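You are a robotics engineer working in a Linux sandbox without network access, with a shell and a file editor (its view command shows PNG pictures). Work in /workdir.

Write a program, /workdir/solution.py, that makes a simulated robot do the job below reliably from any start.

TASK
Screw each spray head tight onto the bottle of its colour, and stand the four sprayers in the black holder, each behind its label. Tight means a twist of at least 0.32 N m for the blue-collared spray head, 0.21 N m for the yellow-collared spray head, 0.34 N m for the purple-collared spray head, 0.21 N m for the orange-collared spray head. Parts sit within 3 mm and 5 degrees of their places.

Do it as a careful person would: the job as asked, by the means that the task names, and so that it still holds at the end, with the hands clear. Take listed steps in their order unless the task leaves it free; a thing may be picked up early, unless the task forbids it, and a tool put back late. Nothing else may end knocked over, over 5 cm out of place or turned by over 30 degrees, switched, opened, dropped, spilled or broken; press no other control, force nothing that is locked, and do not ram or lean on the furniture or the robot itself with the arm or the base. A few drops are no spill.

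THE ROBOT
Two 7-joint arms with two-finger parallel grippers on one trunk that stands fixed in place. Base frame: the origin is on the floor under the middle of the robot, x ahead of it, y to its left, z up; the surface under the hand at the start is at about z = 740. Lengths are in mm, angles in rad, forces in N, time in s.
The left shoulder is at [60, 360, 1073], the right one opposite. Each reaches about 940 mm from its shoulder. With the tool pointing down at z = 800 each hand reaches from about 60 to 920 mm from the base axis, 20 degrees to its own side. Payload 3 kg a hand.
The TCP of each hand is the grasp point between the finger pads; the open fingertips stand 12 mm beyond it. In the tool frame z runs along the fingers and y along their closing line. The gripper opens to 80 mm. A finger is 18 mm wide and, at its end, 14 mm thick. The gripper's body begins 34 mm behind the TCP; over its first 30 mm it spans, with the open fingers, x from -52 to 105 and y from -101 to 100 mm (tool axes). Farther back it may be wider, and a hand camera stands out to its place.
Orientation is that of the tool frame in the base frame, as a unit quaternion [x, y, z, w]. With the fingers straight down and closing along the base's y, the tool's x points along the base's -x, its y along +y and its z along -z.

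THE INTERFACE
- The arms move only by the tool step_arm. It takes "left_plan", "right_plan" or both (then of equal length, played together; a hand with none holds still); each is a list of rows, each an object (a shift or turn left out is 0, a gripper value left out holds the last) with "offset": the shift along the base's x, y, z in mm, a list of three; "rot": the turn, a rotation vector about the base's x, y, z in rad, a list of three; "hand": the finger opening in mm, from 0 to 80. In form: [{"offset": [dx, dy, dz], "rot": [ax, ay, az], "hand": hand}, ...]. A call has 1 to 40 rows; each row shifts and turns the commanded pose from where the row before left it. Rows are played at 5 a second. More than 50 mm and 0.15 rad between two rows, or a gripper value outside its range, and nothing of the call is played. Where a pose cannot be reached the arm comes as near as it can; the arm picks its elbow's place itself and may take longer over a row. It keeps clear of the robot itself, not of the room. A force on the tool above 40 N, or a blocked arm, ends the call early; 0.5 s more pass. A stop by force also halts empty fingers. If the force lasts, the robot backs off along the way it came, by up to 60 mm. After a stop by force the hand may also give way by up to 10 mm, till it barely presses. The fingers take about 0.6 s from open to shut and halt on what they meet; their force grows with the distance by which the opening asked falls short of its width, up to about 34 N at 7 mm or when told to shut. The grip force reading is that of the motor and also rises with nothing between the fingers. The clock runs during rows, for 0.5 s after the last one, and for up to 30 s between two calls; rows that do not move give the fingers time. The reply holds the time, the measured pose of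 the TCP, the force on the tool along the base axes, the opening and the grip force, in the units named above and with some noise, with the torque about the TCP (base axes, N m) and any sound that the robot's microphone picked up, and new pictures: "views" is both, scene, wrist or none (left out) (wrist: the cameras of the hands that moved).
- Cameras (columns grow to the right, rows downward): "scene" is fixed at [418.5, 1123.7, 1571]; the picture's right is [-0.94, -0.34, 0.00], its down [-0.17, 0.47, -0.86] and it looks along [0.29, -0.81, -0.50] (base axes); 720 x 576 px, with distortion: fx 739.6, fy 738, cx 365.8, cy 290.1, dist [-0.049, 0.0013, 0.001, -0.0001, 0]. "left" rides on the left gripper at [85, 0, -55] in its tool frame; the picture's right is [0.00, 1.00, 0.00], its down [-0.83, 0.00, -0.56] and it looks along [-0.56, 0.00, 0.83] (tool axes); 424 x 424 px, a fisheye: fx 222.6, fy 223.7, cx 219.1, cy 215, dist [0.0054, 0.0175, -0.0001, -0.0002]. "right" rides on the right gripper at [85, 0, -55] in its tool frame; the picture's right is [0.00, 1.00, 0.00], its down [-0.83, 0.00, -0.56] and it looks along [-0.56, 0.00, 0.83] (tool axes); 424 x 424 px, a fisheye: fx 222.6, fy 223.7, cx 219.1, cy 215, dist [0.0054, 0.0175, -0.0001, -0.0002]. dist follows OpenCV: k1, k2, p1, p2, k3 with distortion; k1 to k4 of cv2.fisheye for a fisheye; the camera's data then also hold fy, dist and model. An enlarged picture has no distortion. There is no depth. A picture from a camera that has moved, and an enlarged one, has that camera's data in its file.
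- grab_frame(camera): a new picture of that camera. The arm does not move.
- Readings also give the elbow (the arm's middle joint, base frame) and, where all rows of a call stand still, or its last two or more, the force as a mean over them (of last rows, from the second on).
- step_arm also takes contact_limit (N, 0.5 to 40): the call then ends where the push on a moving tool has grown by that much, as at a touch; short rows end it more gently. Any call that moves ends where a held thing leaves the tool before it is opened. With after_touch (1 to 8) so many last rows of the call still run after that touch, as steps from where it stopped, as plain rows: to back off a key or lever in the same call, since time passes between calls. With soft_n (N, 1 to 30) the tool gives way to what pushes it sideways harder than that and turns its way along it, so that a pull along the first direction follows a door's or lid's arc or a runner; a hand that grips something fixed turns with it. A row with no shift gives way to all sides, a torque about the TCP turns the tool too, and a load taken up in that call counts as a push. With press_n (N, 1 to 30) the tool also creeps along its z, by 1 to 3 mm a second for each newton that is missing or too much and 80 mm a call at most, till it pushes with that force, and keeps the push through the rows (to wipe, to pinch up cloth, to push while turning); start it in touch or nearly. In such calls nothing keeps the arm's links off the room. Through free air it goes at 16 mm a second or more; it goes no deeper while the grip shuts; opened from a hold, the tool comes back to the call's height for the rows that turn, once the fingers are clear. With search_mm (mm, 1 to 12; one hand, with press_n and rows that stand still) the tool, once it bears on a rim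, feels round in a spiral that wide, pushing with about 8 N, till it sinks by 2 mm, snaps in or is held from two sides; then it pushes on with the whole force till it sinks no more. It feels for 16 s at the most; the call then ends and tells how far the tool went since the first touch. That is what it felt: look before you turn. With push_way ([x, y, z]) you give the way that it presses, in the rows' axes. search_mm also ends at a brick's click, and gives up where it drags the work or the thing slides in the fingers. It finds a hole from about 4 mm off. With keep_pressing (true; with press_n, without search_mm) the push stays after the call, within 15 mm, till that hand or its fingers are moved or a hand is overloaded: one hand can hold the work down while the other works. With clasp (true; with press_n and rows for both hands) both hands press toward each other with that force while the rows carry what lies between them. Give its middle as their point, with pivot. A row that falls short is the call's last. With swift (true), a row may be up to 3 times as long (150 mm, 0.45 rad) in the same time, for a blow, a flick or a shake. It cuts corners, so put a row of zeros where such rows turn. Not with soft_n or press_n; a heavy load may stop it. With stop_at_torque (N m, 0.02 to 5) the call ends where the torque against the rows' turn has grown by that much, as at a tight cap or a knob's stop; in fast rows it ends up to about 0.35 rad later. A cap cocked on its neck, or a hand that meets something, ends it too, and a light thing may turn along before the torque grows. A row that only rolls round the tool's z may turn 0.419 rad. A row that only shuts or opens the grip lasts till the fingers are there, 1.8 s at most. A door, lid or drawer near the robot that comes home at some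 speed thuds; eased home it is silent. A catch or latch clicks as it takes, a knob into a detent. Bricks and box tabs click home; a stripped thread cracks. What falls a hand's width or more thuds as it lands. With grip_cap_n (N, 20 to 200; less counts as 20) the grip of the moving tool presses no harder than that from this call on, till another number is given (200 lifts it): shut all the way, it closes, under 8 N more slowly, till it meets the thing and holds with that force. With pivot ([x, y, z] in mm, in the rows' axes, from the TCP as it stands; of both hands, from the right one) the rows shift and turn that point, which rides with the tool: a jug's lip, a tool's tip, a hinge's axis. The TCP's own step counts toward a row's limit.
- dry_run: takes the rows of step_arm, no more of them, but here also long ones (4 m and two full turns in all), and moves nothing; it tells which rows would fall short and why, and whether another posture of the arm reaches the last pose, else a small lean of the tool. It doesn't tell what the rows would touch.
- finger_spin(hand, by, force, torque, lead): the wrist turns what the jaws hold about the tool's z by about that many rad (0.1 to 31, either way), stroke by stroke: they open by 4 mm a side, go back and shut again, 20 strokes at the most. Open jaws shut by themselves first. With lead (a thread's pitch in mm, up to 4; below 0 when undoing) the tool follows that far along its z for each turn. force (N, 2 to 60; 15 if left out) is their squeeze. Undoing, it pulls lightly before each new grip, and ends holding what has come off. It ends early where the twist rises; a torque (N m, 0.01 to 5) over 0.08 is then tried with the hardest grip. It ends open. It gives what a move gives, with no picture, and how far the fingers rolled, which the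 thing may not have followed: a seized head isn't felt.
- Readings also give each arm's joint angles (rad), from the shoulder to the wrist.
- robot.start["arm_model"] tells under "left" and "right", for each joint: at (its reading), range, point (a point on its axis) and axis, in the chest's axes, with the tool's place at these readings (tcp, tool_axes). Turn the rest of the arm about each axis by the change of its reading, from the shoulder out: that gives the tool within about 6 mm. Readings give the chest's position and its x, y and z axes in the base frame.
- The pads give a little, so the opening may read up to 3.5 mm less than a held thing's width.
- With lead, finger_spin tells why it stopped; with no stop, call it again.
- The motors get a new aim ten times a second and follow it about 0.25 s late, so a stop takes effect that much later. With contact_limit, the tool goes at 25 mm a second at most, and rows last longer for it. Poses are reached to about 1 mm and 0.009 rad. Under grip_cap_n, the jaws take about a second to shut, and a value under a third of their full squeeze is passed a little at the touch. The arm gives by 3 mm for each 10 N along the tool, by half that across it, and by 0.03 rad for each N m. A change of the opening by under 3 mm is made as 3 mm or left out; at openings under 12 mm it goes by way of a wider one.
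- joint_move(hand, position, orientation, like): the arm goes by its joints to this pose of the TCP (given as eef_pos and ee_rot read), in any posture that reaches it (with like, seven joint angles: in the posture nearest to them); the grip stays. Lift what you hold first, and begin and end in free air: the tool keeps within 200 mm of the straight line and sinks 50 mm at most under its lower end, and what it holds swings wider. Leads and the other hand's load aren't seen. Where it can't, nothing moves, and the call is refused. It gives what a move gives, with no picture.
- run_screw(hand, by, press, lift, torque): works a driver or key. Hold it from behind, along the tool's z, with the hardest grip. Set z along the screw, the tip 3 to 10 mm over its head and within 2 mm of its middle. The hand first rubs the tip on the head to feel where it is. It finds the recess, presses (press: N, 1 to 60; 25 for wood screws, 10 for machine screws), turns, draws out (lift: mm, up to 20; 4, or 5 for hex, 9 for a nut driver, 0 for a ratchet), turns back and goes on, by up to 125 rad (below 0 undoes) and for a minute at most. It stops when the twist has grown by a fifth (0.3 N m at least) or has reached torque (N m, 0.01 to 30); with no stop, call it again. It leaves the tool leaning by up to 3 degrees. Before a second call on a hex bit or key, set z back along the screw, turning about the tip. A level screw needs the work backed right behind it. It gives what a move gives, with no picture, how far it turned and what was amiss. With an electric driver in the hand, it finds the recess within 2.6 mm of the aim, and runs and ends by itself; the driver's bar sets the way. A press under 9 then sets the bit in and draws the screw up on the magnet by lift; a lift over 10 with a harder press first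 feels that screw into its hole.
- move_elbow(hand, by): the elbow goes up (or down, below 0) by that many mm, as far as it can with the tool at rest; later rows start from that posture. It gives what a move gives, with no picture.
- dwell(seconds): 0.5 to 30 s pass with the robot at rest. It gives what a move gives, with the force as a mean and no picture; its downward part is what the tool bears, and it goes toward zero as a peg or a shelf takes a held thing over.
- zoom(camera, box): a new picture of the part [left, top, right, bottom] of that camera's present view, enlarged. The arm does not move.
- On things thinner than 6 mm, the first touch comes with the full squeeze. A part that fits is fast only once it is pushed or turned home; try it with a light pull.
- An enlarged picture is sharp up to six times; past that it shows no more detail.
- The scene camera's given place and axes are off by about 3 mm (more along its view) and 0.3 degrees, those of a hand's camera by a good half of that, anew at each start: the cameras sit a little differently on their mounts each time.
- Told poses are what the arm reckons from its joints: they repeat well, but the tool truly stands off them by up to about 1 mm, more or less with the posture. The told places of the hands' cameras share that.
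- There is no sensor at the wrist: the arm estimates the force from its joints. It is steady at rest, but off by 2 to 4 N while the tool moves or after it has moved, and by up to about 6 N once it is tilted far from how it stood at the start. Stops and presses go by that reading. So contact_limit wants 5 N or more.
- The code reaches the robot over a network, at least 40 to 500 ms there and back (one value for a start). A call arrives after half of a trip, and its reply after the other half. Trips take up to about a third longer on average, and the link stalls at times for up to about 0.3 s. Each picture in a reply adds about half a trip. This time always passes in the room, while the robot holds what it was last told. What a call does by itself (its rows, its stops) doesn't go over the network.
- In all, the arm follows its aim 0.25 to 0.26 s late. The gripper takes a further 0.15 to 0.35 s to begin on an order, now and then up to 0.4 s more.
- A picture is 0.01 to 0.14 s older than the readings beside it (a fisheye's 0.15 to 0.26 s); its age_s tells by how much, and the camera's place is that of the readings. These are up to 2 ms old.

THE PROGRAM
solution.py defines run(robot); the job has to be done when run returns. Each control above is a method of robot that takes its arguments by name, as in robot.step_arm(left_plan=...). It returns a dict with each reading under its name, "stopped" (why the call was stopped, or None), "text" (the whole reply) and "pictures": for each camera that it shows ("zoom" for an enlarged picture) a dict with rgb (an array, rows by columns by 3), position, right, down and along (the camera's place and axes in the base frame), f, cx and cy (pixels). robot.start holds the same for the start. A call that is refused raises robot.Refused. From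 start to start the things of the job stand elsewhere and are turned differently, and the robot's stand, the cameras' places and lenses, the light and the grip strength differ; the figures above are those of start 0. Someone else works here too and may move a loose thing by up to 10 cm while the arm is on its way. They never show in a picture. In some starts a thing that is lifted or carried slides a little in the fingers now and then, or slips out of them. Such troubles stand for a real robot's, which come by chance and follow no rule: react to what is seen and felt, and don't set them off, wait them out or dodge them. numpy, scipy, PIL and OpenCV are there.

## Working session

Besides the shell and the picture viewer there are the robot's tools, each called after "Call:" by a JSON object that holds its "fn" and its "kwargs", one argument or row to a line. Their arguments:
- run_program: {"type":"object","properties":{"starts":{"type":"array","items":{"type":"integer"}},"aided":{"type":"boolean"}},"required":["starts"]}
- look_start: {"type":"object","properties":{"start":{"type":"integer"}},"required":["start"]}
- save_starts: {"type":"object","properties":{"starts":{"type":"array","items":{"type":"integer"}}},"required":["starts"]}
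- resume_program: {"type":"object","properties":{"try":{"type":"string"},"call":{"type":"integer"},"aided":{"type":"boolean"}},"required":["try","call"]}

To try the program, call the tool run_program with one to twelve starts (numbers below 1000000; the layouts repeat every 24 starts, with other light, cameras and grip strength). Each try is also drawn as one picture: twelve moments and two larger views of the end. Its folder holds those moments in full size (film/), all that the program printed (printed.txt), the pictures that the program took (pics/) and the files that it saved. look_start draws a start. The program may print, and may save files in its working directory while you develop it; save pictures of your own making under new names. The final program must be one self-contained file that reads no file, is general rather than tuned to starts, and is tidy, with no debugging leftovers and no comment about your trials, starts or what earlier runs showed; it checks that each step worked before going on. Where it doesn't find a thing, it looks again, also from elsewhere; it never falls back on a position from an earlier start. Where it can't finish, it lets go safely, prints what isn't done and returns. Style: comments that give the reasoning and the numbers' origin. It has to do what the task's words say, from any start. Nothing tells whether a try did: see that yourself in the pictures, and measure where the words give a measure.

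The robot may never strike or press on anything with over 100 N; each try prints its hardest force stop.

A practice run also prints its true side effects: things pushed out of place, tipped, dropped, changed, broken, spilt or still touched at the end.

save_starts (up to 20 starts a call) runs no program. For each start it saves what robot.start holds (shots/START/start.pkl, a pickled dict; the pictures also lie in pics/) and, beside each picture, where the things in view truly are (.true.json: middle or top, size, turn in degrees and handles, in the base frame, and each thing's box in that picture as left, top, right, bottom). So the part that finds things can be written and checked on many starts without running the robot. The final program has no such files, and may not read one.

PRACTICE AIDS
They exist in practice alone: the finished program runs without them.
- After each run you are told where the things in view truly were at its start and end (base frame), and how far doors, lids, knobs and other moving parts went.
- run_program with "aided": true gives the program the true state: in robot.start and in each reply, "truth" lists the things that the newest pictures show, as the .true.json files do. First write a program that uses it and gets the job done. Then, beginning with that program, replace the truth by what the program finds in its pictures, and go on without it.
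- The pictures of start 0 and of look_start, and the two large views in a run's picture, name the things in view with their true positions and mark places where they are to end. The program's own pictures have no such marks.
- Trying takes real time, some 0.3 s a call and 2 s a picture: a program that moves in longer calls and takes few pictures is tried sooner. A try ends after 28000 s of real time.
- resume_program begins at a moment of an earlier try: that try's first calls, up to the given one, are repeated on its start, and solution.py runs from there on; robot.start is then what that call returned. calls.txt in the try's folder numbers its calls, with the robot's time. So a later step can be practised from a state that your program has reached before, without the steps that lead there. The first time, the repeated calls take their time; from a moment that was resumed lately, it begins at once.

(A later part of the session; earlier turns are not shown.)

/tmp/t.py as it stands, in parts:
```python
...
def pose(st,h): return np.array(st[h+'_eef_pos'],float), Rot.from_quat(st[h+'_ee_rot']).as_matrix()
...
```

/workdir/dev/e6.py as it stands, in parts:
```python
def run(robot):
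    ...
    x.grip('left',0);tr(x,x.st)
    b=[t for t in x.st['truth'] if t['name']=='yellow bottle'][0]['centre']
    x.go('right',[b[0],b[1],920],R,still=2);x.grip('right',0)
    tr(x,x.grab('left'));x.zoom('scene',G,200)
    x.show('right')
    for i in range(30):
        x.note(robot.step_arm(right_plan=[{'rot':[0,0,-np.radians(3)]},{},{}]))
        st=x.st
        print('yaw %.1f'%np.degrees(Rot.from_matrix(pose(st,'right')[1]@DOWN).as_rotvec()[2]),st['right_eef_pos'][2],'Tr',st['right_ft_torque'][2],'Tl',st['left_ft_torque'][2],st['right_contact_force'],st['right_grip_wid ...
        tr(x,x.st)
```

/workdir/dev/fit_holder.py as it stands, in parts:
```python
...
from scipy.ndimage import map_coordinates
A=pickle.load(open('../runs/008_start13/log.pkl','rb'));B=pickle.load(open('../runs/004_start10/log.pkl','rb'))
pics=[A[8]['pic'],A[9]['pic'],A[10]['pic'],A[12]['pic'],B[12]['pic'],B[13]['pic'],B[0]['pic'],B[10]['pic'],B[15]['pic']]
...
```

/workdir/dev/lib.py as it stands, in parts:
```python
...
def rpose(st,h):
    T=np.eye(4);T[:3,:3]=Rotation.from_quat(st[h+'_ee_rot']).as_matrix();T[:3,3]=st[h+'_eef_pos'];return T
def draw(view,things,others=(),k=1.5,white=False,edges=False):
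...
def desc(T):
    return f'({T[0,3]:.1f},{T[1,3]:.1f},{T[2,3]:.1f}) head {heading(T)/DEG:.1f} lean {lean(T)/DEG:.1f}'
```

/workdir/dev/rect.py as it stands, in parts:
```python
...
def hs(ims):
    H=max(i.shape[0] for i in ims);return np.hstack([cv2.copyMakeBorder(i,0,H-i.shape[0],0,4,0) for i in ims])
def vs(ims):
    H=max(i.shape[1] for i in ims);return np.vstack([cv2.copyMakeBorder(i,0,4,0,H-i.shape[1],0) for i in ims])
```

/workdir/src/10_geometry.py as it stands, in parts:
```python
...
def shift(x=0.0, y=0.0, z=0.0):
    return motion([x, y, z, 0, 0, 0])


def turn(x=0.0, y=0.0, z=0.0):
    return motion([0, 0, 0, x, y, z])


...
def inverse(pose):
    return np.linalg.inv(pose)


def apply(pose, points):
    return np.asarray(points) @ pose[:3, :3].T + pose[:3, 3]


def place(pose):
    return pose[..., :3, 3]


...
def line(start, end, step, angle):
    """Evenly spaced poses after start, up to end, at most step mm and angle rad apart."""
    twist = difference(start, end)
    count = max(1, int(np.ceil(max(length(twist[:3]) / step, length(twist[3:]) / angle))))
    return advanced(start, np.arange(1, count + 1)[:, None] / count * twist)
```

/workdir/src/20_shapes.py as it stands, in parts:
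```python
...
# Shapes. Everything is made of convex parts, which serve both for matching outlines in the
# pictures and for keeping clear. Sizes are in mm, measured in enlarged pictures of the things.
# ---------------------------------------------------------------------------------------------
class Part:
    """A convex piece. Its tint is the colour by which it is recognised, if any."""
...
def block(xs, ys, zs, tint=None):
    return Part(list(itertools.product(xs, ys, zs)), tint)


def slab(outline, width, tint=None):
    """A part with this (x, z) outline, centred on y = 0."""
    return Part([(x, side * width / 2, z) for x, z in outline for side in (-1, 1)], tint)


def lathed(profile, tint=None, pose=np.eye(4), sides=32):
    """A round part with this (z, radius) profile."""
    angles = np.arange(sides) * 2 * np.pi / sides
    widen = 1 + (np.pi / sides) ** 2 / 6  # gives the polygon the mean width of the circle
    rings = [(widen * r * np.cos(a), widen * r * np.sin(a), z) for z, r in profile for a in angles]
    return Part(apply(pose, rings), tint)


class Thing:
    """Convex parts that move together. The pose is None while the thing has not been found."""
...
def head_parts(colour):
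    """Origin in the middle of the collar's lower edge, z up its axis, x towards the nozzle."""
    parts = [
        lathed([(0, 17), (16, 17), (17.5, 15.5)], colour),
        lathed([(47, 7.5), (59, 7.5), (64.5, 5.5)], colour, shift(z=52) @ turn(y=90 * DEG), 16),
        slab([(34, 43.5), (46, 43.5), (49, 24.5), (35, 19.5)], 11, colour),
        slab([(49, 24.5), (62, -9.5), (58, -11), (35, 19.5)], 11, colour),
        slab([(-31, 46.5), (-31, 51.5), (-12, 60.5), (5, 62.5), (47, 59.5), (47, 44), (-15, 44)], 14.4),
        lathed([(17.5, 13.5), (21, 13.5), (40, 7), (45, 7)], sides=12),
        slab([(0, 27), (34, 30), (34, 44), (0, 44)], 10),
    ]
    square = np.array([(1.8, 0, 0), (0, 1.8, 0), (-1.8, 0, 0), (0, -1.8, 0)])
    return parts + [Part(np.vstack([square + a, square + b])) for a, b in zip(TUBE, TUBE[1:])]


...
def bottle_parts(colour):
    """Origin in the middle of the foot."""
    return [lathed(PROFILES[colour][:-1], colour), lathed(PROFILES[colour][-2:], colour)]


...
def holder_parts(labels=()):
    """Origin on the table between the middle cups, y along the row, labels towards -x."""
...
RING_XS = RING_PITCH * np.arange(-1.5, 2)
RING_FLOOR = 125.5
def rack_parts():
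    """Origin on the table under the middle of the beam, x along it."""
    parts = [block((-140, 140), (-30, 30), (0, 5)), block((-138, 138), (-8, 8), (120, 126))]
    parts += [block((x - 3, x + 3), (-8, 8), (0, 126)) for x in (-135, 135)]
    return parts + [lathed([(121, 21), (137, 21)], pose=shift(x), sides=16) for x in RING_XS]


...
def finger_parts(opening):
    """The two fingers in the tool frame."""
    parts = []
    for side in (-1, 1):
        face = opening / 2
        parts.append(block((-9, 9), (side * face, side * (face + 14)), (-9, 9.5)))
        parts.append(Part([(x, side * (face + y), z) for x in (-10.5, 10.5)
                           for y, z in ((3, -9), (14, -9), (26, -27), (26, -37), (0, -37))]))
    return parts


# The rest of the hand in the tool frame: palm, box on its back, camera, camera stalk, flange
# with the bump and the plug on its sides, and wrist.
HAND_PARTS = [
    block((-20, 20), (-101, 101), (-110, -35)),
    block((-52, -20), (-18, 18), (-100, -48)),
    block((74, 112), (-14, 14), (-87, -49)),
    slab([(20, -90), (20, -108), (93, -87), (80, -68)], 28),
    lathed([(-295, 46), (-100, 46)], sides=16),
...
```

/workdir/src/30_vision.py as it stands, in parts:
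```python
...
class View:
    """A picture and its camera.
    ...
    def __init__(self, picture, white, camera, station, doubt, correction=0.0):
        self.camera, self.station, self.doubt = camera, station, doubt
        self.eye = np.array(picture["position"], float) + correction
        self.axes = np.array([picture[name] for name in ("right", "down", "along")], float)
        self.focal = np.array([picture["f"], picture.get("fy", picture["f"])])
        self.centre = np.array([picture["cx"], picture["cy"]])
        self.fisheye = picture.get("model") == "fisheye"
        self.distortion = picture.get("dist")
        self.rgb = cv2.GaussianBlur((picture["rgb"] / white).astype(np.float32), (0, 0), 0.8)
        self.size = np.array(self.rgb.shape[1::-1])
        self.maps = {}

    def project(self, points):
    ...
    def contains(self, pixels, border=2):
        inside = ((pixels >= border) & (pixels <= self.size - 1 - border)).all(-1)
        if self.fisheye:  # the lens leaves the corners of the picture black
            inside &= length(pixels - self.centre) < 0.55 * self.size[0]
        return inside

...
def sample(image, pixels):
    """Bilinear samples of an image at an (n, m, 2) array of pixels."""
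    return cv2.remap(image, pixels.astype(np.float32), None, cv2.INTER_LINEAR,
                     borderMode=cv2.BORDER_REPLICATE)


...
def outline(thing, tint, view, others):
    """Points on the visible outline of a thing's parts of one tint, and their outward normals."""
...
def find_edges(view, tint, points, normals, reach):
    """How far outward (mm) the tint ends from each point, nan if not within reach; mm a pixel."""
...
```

```bash
cd /workdir && python3 - <<'EOF'
import re
s=open('src/20_shapes.py').read()
s=s.replace("(side * face, side * (face + 14)), (-9, 9.5)))","(side * face, side * (face + 14)), (-9, 12)))")
s=s.replace('''# The rest of the hand in the tool frame''','''# The black pads of the open fingers, on which the hand's camera is calibrated.
PAD_PARTS = [Part([(side_x * x, side_y * y, z) for side_x in (-1, 1) for y in (40.2, 49.2)
                   for x, z in ((9.2, -5), (9.2, 9.2), (6.7, 11.7))], "black") for side_y in (-1, 1)]

# The rest of the hand in the tool frame''')
open('src/20_shapes.py','w').write(s)
EOF
cat >> dev/lib.py <<'EOF'
def table_white(pic):
    v=View(pic,np.ones(3),0,0,1)
    g=np.array([(x,y,TABLE) for x in range(480,860,10) for y in range(-260,100,10)]);u=v.project(g);u=u[v.contains(u)]
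    c=sample(v.rgb,u[None])[0];m=c.min(1);return np.median(c[m>=np.percentile(m,60)],0)
def logviews(path):
    L=pickle.load(open(path+'/log.pkl','rb'));W={};C={}
    n=int(path.split('start')[-1]);s=pickle.load(open(f'/workdir/shots/{n}/start.pkl','rb'))
    for c in('left','right','scene'):
        W[c]=table_white(s['pictures'][c])
        if c!='scene':
            T=rpose(s,c);t=Thing('p',PAD_PARTS,T);fit({t:(T,[5,5,5,1e-4,1e-4,1e-4])},[View(s['pictures'][c],W[c],c,0,1e-3)],[],4);C[c]=-place(inverse(T)@t.pose)
    out=[]
    for e in L:
        c=[k for k in W if e['tag'].startswith(k)][0]
        cor=0 if c=='scene' else rpose(e['st'],c)[:3,:3]@C[c]
        v=View(e['pic'],W[c],c,(c,tuple(np.round(np.array(e['pic']['position'])/10))),8 if c=='scene' else .4,cor)
        v.hands=[Thing(h,finger_parts(round(e['st'][h+'_grip_width']))+HAND_PARTS,rpose(e['st'],h)) for h in HANDS];v.e=e
        out.append(v)
    return out
def rectv(v,F,ur,vr,s=8,grid=5):
    us=np.arange(ur[0],ur[1],1/s);ws=np.arange(vr[1],vr[0],-1/s);uu,vv=np.meshgrid(us,ws)
    P=apply(F,np.c_[uu.ravel(),0*uu.ravel(),vv.ravel()])
    im=np.clip(sample(v.rgb,v.project(P).reshape(*uu.shape,2))[:,:,::-1]*200,0,255).astype(np.uint8).copy();o=im.copy()
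    U=range(int(np.ceil(ur[0]/grid))*grid,ur[1],grid);Vv=range(int(np.ceil(vr[0]/grid))*grid,vr[1],grid)
    for u in U: c=int(round((u-ur[0])*s));cv2.line(o,(c,0),(c,9999),(0,160,0),1)
    for w in Vv: c=int(round((vr[1]-w)*s));cv2.line(o,(0,c),(9999,c),(0,160,0),1)
    im=cv2.addWeighted(im,.7,o,.3,0)
    for u in U: cv2.putText(im,str(u),(int((u-ur[0])*s)+1,12),0,.38,(0,0,255),1)
    for w in Vv: cv2.putText(im,str(w),(0,int((vr[1]-w)*s)-1),0,.38,(0,0,255),1)
    return im
EOF
cat > /tmp/t3.py <<'EOF'
exec(open('/workdir/dev/lib.py').read())
V=logviews('/workdir/runs/004_start10')
rack=Thing('rack',rack_parts(),shift(708,-302,TABLE))
H={c:Thing(c,head_parts(c),shift(708+x,-302,TABLE+RING_FLOOR)@turn(z=90*DEG)) for c,x in zip(['yellow','purple','orange','blue'],RING_XS)}
print([t for t in V[2].e['truth'] if 'yellow-' in t['name']])
y=H['yellow'];y.pose=shift(708-108,-302+66,TABLE+17)@turn(z=105*DEG)@turn(x=90*DEG)
for T in (shift(708-108,-302+66,TABLE+17)@turn(z=103*DEG)@turn(x=-97*DEG),):
    y.pose=T;t0=time.time()
    for k in range(2): print(fit({y:(y.pose,[20,20,20,.3,.3,.3])},[V[i] for i in(0,2,3,5,15)],[rack],10).values(),desc(y.pose),time.time()-t0)
pickle.dump(y.pose,open('/tmp/ypose.pkl','wb'))
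al=[rack]+list(H.values())
ims=[draw(V[i],al,al+V[i].hands,k=1.2,white=True) for i in(3,6,9,10,16,18)]
cv2.imwrite('/tmp/a.png',vs([hs(ims[:3]),hs(ims[3:])]))
cv2.imwrite('/tmp/b.png',hs([rectv(V[3],y.pose@shift(y=-5.5),(-40,72),(-20,70),9),rectv(V[2],y.pose,(-30,30),(-130,10),6)]))
EOF
python3 /tmp/t3.py
```

```text
[{'name': 'yellow-collared spray head', 'centre': [616.0, -214.0, 764.0], 'size': [95.0, 34.0, 178.0], 'yaw': -73.0, 'tilt': 101, 'foot_top_z': [729.0, 800.0]}]
dict_values([np.float64(0.8806228373702422)]) (596.9,-238.0,755.1) head 105.4 lean 95.9 0.09233498573303223
dict_values([np.float64(0.8823529411764706)]) (596.9,-238.0,755.0) head 105.5 lean 95.9 0.14849209785461426
```

View /tmp/a.png

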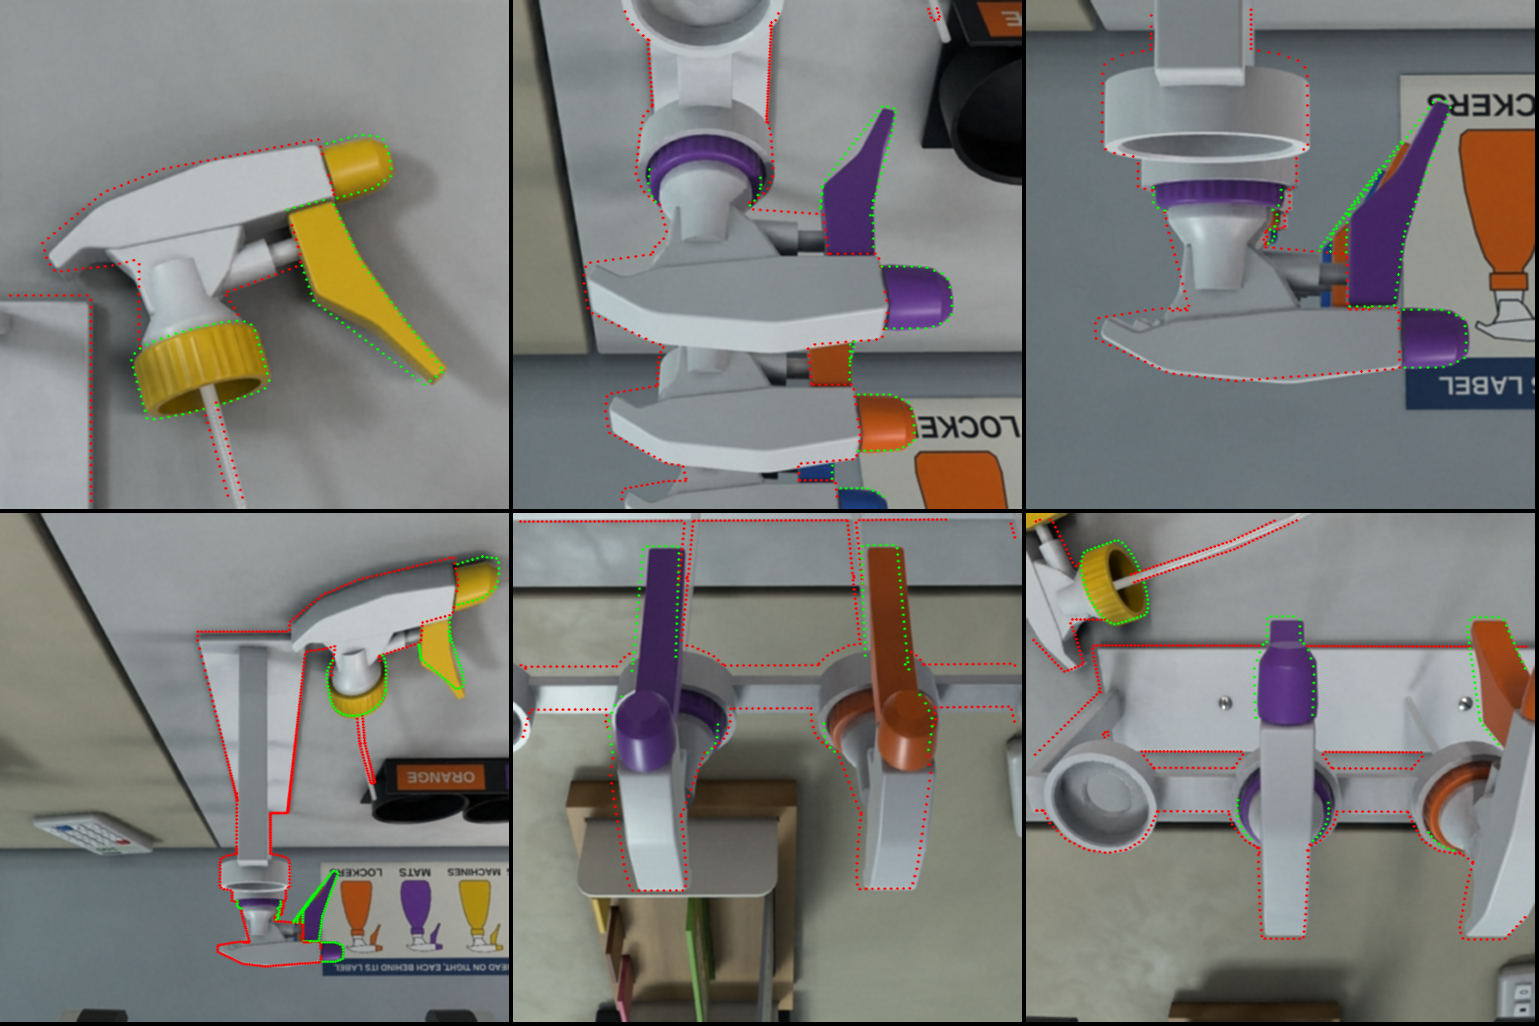

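View /tmp/b.png

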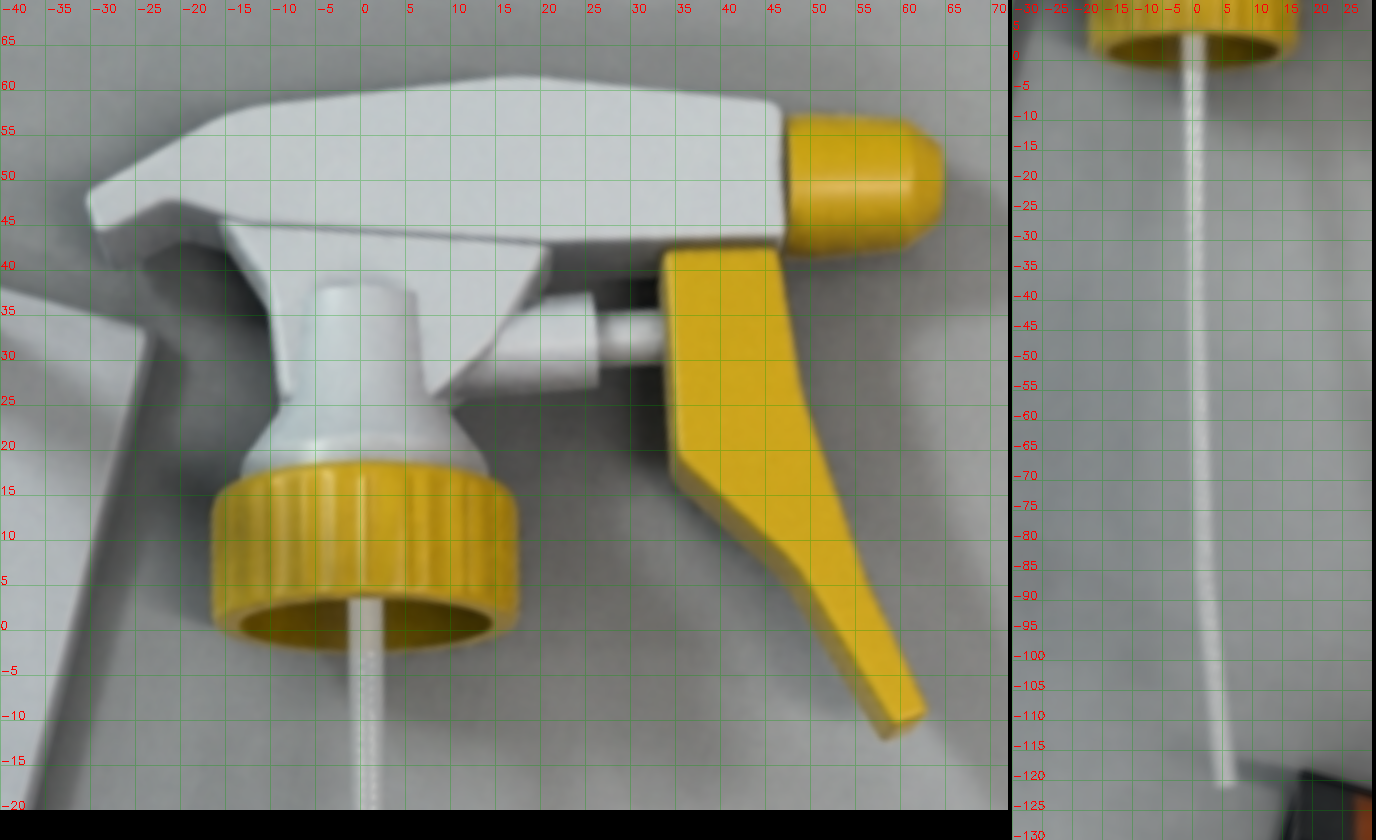

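```bash
cd /workdir && cat >> dev/lib.py <<'EOF'
def resid(things,views,others,reach=2.0):
    tot=[];w=[]
    for v in views:
        for t in things:
            for tint in {p.tint for p in t.parts if p.tint}:
                P,N=outline(t,tint,v,list(others)+v.hands)
                if len(P): o,px=find_edges(v,tint,P,N,reach);tot+=list(np.minimum(abs(np.nan_to_num(o,nan=1.5)),1.5));w+=list(1/(.3+px))
    return np.average(tot,weights=w)
def descend(f,x,steps=(.8,.4,.2),between=None):
    x=np.array(x,float)
    for s in steps:
        if between: between(x)
        b=f(x)
        for i in range(len(x)):
            for d in(s,-s):
                ok=False
                while True:
                    y=x.copy();y[i]+=d;c=f(y)
                    if c<b-1e-4: x,b,ok=y,c,True
                    else: break
                if ok: break
        print(s,round(b,3),x.round(1).tolist(),flush=True)
    return x
EOF
cat > /tmp/t4.py <<'EOF'
exec(open('/workdir/dev/lib.py').read())
V=logviews('/workdir/runs/004_start10')
rack=Thing('rack',rack_parts(),shift(708,-302,TABLE))
white=[slab([(-29.5,45),(-30.5,49.5),(-14,58.5),(17,62.3),(46.5,59.3),(46.5,44),(-12,45)],14.4),lathed([(17.5,13.5),(19.5,13.3),(26,9),(39,6.5)],sides=12),slab([(-9,26),(8,26),(34,30),(34,44),(-14,45)],10)]
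def parts(x,c):
    r,hc,rt,nz,r0,r1,r2,x0,x1,x2,w,ax,az,bx,cx,cz,dx,dz,ex,fx,ez,gx,gz,hx,hz,z0=x
    return [lathed([(z0,r),(hc,r),(17.5,rt)],c),lathed([(x0,r0),(x1,r1),(x2,r2)],c,shift(z=nz)@turn(y=90*DEG),16),
      slab([(ax,az),(bx,az),(cx,cz),(dx,dz)],w,c),slab([(cx,cz),(dx,dz),(ex,ez),(fx,ez)],w,c),slab([(ex,ez),(fx,ez),(gx,gz),(hx,hz)],w,c)]+white
x=[17,15.5,15,51.5,7.8,7.2,4.5,47,60.5,64.7,11,33.7,43,46.3,49.3,26,35.3,19.5,48,55.3,8,63,-9,59.5,-11,0]
H={c:Thing(c,parts(x,c),shift(708+xx,-302,TABLE+RING_FLOOR)@turn(z=90*DEG)) for c,xx in zip(['yellow','purple','orange','blue'],RING_XS)}
H['yellow'].pose=pickle.load(open('/tmp/ypose.pkl','rb'))
al=[rack]+list(H.values())
use={'yellow':[V[i] for i in(0,2,3,10,15,18)],'purple':[V[i] for i in(0,6,9,15,16,18)],'orange':[V[i] for i in(0,6,15,16,18)]}
def setp(x):
    for c in use: H[c].parts=parts(x,c)
def between(x):
    setp(x)
    for c in use:
        t=H[c];q=fit({t:(t.pose,[20,20,20,.3,.3,.3])},use[c],al,4);print(c,q[t].round(2),desc(t.pose),t.pose[:3,2]/DEG)
def f(x):
    setp(x);return np.mean([resid([H[c]],use[c],al) for c in use])
x=descend(f,x,(.6,.4,.3,.2),between);between(x)
EOF
time python3 /tmp/t4.py
```

```text
yellow 0.94 (597.2,-238.6,756.6) head 105.0 lean 96.2 [-54.93 -15.09  -6.17]
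purple 0.94 (674.4,-302.9,867.3) head 90.1 lean 1.7 [-0.17  1.72 57.27]
orange 0.94 (745.0,-303.4,867.8) head 90.5 lean 2.2 [-0.31  2.19 57.25]
0.6 0.638 [16.4, 14.9, 14.4, 51.5, 7.8, 7.2, 4.5, 47.0, 60.5, 64.7, 11.0, 35.5, 43.6, 46.3, 49.3, 26.0, 35.3, 18.9, 48.0, 55.3, 8.0, 63.0, -9.0, 60.1, -11.0, 0.6]
yellow 0.95 (597.3,-238.6,757.9) head 105.2 lean 97.9 [-54.67 -15.25  -7.85]
purple 0.94 (674.5,-303.0,867.5) head 90.1 lean 1.9 [-0.15  1.85 57.27]
orange 0.96 (744.8,-303.4,867.7) head 90.3 lean 2.1 [-0.3   2.13 57.26]
0.4 0.605 [16.4, 13.7, 13.6, 51.5, 7.8, 7.2, 4.5, 46.6, 60.5, 65.1, 11.4, 35.1, 44.0, 46.3, 49.7, 25.6, 35.7, 19.3, 48.0, 55.3, 7.6, 63.0, -9.0, 60.1, -11.0, 0.6]
yellow 0.95 (597.2,-238.8,758.2) head 105.1 lean 99.2 [-54.49 -15.15  -9.19]
purple 0.96 (674.6,-303.1,867.3) head 90.2 lean 1.6 [-0.21  1.6  57.27]
orange 0.97 (744.5,-303.6,867.6) head 90.0 lean 2.1 [-0.4   2.05 57.26]
0.3 0.582 [16.7, 12.2, 13.3, 51.5, 7.8, 7.2, 4.5, 46.6, 60.8, 65.4, 11.4, 35.4, 44.0, 46.6, 49.7, 25.6, 36.0, 19.3, 48.0, 55.3, 7.9, 63.0, -9.0, 60.1, -11.0, 0.9]
yellow 0.94 (597.1,-239.0,758.8) head 105.2 lean 100.8 [-54.23 -15.05 -10.74]
purple 0.96 (674.6,-303.2,867.2) head 90.2 lean 1.5 [-0.23  1.5  57.28]
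orange 0.99 (744.3,-303.6,867.4) head 89.7 lean 1.9 [-0.33  1.82 57.27]
0.2 0.568 [16.9, 12.2, 13.3, 51.5, 7.8, 7.2, 4.5, 46.6, 61.2, 65.4, 11.2, 35.4, 44.0, 46.8, 49.7, 25.6, 36.0, 19.3, 48.0, 55.5, 7.9, 63.0, -9.0, 60.1, -11.0, 1.3]
yellow 0.94 (597.2,-239.0,758.8) head 105.3 lean 101.0 [-54.15 -15.18 -10.95]
purple 0.96 (674.6,-303.2,867.1) head 90.2 lean 1.4 [-0.24  1.42 57.28]
orange 0.99 (744.4,-303.6,867.3) head 89.8 lean 1.8 [-0.28  1.77 57.27]
real	0m13.558s
user	0m13.598s
sys	0m0.124s
```

```bash
cd /workdir && python3 - <<'EOF'
s=open('src/20_shapes.py').read()
a=s.index('        lathed([(0, 17), (16, 17)');b=s.index('    ]\n    square')
s=s[:a]+'''        lathed([(0, 16.5), (1, 16.8), (15, 16.7), (17.5, 14.5)], colour),
        lathed([(47, 7.8), (60.5, 7.2), (64.8, 4.5)], colour, shift(z=51.5) @ turn(y=90 * DEG), 16),
        slab([(34.5, 43.5), (46.4, 43.5), (49.4, 26), (35.5, 19.3)], 11, colour),
        slab([(49.4, 26), (35.5, 19.3), (48, 8), (55.3, 8)], 11, colour),
        slab([(48, 8), (55.3, 8), (63, -9), (59.8, -11)], 11, colour),
        slab([(-29.5, 45), (-30.5, 49.5), (-14, 58.5), (17, 62.3), (46.5, 59.3), (46.5, 44)], 14.4),
        lathed([(17.5, 13.5), (19.5, 13.3), (39, 6.5)], sides=12),
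        slab([(-9, 26), (8, 26), (34, 30), (34, 44), (-14, 45)], 10),
'''+s[b:]
open('src/20_shapes.py','w').write(s)
EOF
cat > /tmp/t5.py <<'EOF'
exec(open('/workdir/dev/lib.py').read())
V=logviews('/workdir/runs/004_start10')
B={c:Thing(c,bottle_parts(c),shift(x,y,TABLE)) for c,(x,y) in dict(yellow=(590,85),purple=(941,257),orange=(542,234),blue=(715,301)).items()}
al=list(B.values())
use=dict(yellow=[22,24],orange=[23],blue=[25,27],purple=[26,28])
for c,t in B.items():
    q=fit({t:(t.pose,[20,20,.3,1e-3,1e-3,1e-3])},[V[i] for i in use[c]],al,6);print(c,q[t],desc(t.pose))
ims=[draw(V[i],al,al+V[i].hands,k=1.0,edges=True) for i in(22,23,24,25,26,27)]
V=logviews('/workdir/runs/008_start13')
hol=Thing('h',holder_parts(['orange','purple','yellow','blue']),shift(708+58,-302+315.5,TABLE))
print(fit({hol:(hol.pose,[20,20,.3,1e-3,1e-3,.1])},[V[i] for i in(7,8,9,10,12)],[],6).values(),desc(hol.pose))
ims+=[draw(V[i],[hol],V[i].hands,k=1.0) for i in(7,8,9,10,12)]
cv2.imwrite('/tmp/a.png',vs([hs(ims[:4]),hs(ims[4:8]),hs(ims[8:])]))
EOF
time python3 /tmp/t5.py
```

```text
yellow 0.945054945054945 (593.3,84.8,740.0) head 0.0 lean 0.0
purple 0.8794117647058823 (949.4,259.4,740.1) head -0.0 lean 0.0
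orange 0.9948979591836735 (545.8,235.5,739.8) head -0.0 lean 0.0
blue 0.9315068493150684 (709.0,299.3,740.0) head -0.0 lean 0.0
dict_values([np.float64(0.5133146461107218)]) (767.3,14.6,740.2) head -0.0 lean 0.0
real	0m1.179s
user	0m1.246s
sys	0m0.120s
```

View /tmp/a.png

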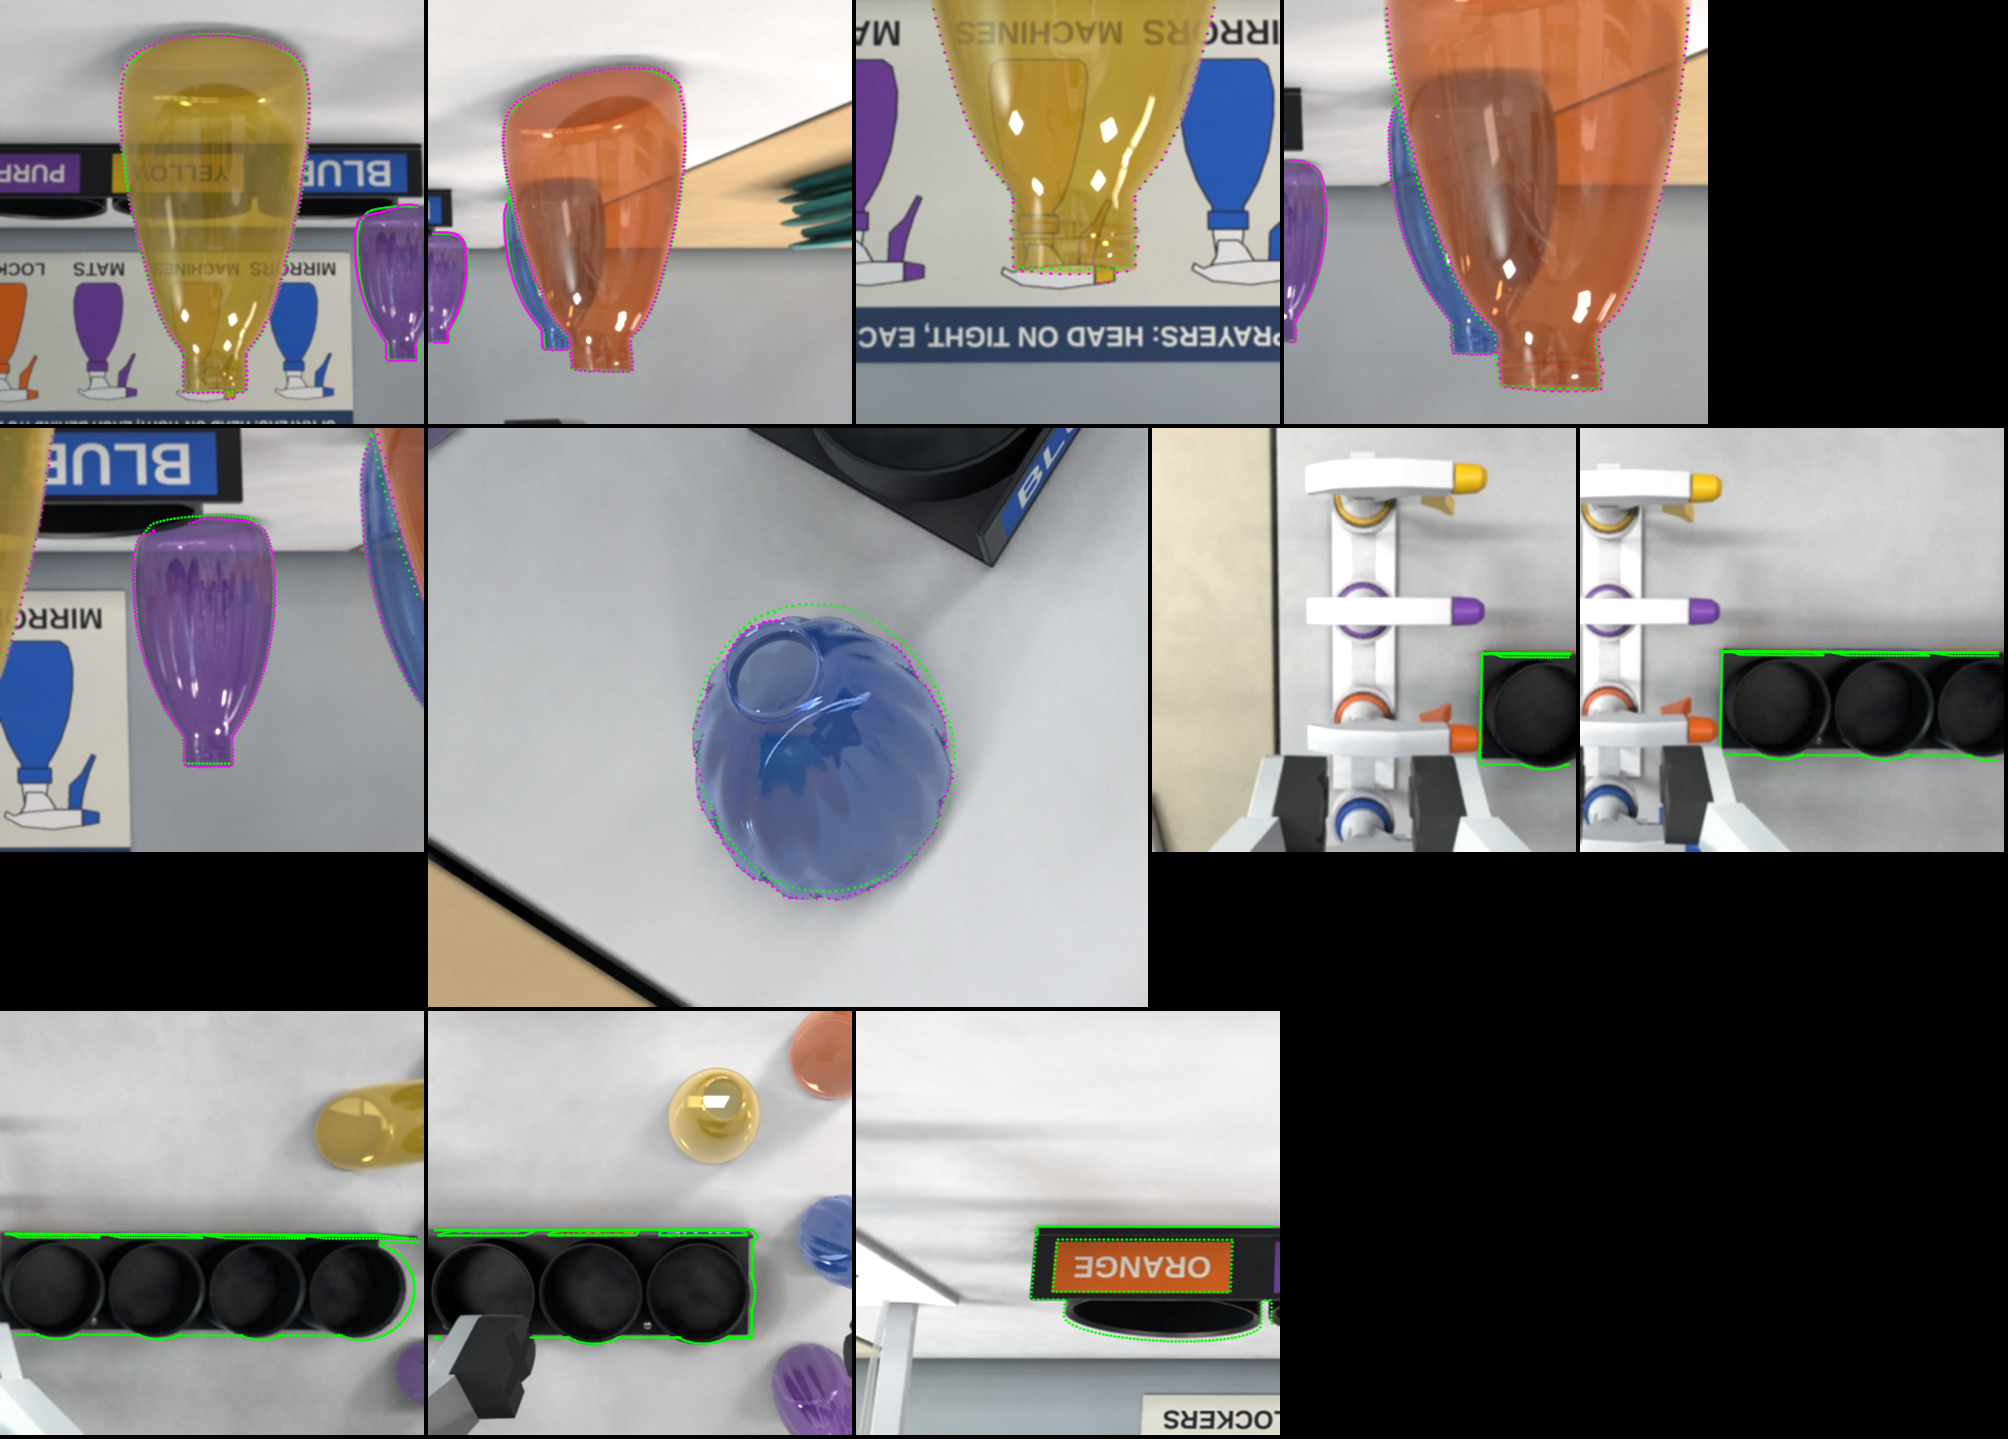

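```bash
cd /workdir && cat > /tmp/t6.py <<'EOF'
exec(open('/workdir/dev/lib.py').read())
V=logviews('/workdir/runs/008_start13');V4=logviews('/workdir/runs/004_start10')
def parts(x):
    pitch,r,hc,lx,hp,hl,bx,hb,lw,l0,l1=x;ys=pitch*np.arange(-1.5,2)
    p=[lathed([(0,r),(hc,r)],'black',shift(y=y),48) for y in ys]+[block((lx,lx+3),(-hl,hl),(0,hp),'black'),block((lx,bx),(-hl,hl),(0,hb),'black')]
    return p+[block((lx-.3,lx-.1),(y-lw,y+lw),(l0,l1),c) for y,c in zip(ys,['orange','purple','yellow','blue'])]
x=[100.5,48,25,-53.5,34,201,52,3,40,6.5,31]
sets=[(Thing('h',parts(x),shift(766,13,TABLE)),[V[i] for i in(7,8,9,10,12)]),(Thing('h',parts(x),shift(766,13,TABLE)),[V4[i] for i in(0,10,12,13,14,15)])]
def between(x):
    for t,vv in sets:
        t.parts=parts(x);print(fit({t:(t.pose,[20,20,.3,1e-3,1e-3,.1])},vv,[],4)[t].round(2),desc(t.pose))
def f(x):
    p=parts(x);c=0
    for t,vv in sets: t.parts=p;c+=resid([t],vv,[],3)
    return c/2
x=descend(f,x,(1,.7,.5,.3,.2),between);between(x)
t,vv=sets[0];F=t.pose@shift(z=x[2])@turn(z=90*DEG)@turn(x=90*DEG)
for v in (V[10],V4[13]): v.rgb=v.rgb*3.5
F2=sets[1][0].pose@shift(z=x[2])@turn(z=90*DEG)@turn(x=90*DEG)
cv2.imwrite('/tmp/a.png',vs([hs([rectv(V[10],F,(-10,215),(-65,65),4,10),rectv(V4[13],F2,(-10,115),(-65,65),4,10)]),hs([draw(V[9],[t],k=1),draw(V[12],[t],k=1),draw(V4[12],[sets[1][0]],k=1)])]))
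B=dict(yellow=((590,85),[22,24]),orange=((542,234),[23,25]),purple=((941,257),[26,28]))
for cs,prof in((('yellow','orange'),SMOOTH),(('purple',),FLUTED)):
    zs=[p[0] for p in prof];x=[p[1] for p in prof[:-1]]+[zs[-2],zs[-1]]
    def bp(x,c):
        pr=list(zip(zs[:-2]+[x[-2]],x[:-2]));return [lathed(pr,c),lathed([pr[-1],(x[-1],x[-3])],c)]
    T={c:Thing(c,bp(x,c),shift(*B[c][0],TABLE)) for c in cs}
    def between(x):
        for c,t in T.items():
            t.parts=bp(x,c);t.pose[0,3]=B[c][0][0];print(fit({t:(t.pose,[.01,20,1,1e-3,1e-3,1e-3])},[V4[i] for i in B[c][1]],[],4)[t].round(2),desc(t.pose))
    def f(x):
        for c,t in T.items(): t.parts=bp(x,c)
        return np.mean([resid([t],[V4[i] for i in B[c][1] if i<27],[]) for c,t in T.items()])
    descend(f,x,(.4,.2,.1),between)
EOF
time python3 /tmp/t6.py
```

```text
0.59 (767.5,13.7,740.5) head 0.0 lean 0.0
0.64 (767.5,14.5,739.8) head 0.1 lean 0.1
1 0.908 [100.5, 48.0, 28.0, -54.5, 34.0, 200.0, 52.0, 3.0, 40.0, 7.5, 31.0]
0.61 (768.3,13.0,740.5) head -0.0 lean 0.0
0.7 (768.4,14.3,739.8) head 0.1 lean 0.1
0.7 0.829 [100.5, 50.1, 28.0, -55.2, 34.0, 200.0, 51.3, 3.0, 40.0, 6.8, 30.3]
0.56 (768.9,12.9,740.5) head 0.1 lean 0.0
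0.79 (768.9,14.9,739.8) head 0.1 lean 0.2
0.5 0.783 [100.5, 49.6, 28.5, -55.7, 33.5, 199.5, 50.8, 3.5, 40.0, 6.8, 30.3]
0.56 (769.4,12.8,740.4) head 0.1 lean 0.1
0.79 (769.4,14.8,739.7) head 0.1 lean 0.2
0.3 0.774 [100.5, 49.0, 28.8, -56.0, 33.8, 199.5, 50.2, 3.5, 40.0, 6.5, 30.0]
0.56 (769.7,12.7,740.4) head 0.1 lean 0.1
0.8 (769.8,14.7,739.7) head 0.1 lean 0.2
0.2 0.773 [100.5, 48.4, 29.0, -56.4, 33.6, 199.5, 49.8, 3.3, 40.2, 6.5, 30.0]
0.56 (770.2,12.7,740.4) head 0.0 lean 0.1
0.8 (770.2,14.6,739.7) head 0.1 lean 0.2
0.95 (590.0,84.8,740.0) head 0.0 lean 0.0
0.98 (542.0,234.0,739.5) head -0.0 lean 0.0
0.4 0.271 [30.6, 39.9, 40.7, 40.7, 39.3, 36.7, 32.2, 28.6, 23.6, 18.6, 13.1, 126.6, 142.8]
0.96 (590.0,84.8,739.9) head 0.0 lean 0.0
1.0 (542.0,233.6,739.5) head -0.0 lean 0.0
0.2 0.233 [30.6, 40.1, 41.1, 40.9, 39.5, 36.7, 32.2, 28.6, 23.8, 18.6, 13.3, 126.4, 142.6]
0.95 (590.0,84.8,739.9) head 0.0 lean 0.0
1.0 (542.0,233.6,739.5) head -0.0 lean 0.0
0.1 0.225 [30.7, 40.1, 41.2, 40.8, 39.7, 36.7, 32.3, 28.6, 23.8, 18.6, 13.3, 126.4, 142.6]
0.85 (941.0,257.2,740.5) head -0.0 lean 0.0
0.4 0.326 [27.2, 36.1, 38.9, 39.5, 38.0, 33.7, 27.2, 19.2, 13.1, 124.0, 140.2]
0.89 (941.0,257.2,740.7) head -0.0 lean 0.0
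0.2 0.307 [27.0, 35.9, 38.9, 39.5, 38.0, 33.9, 27.2, 19.2, 13.1, 123.8, 140.0]
0.89 (941.0,257.2,740.7) head -0.0 lean 0.0
0.1 0.299 [27.3, 36.0, 38.9, 39.4, 38.0, 33.9, 27.1, 19.1, 13.2, 123.8, 139.9]
real	0m17.114s
user	0m17.185s
sys	0m0.183s
```

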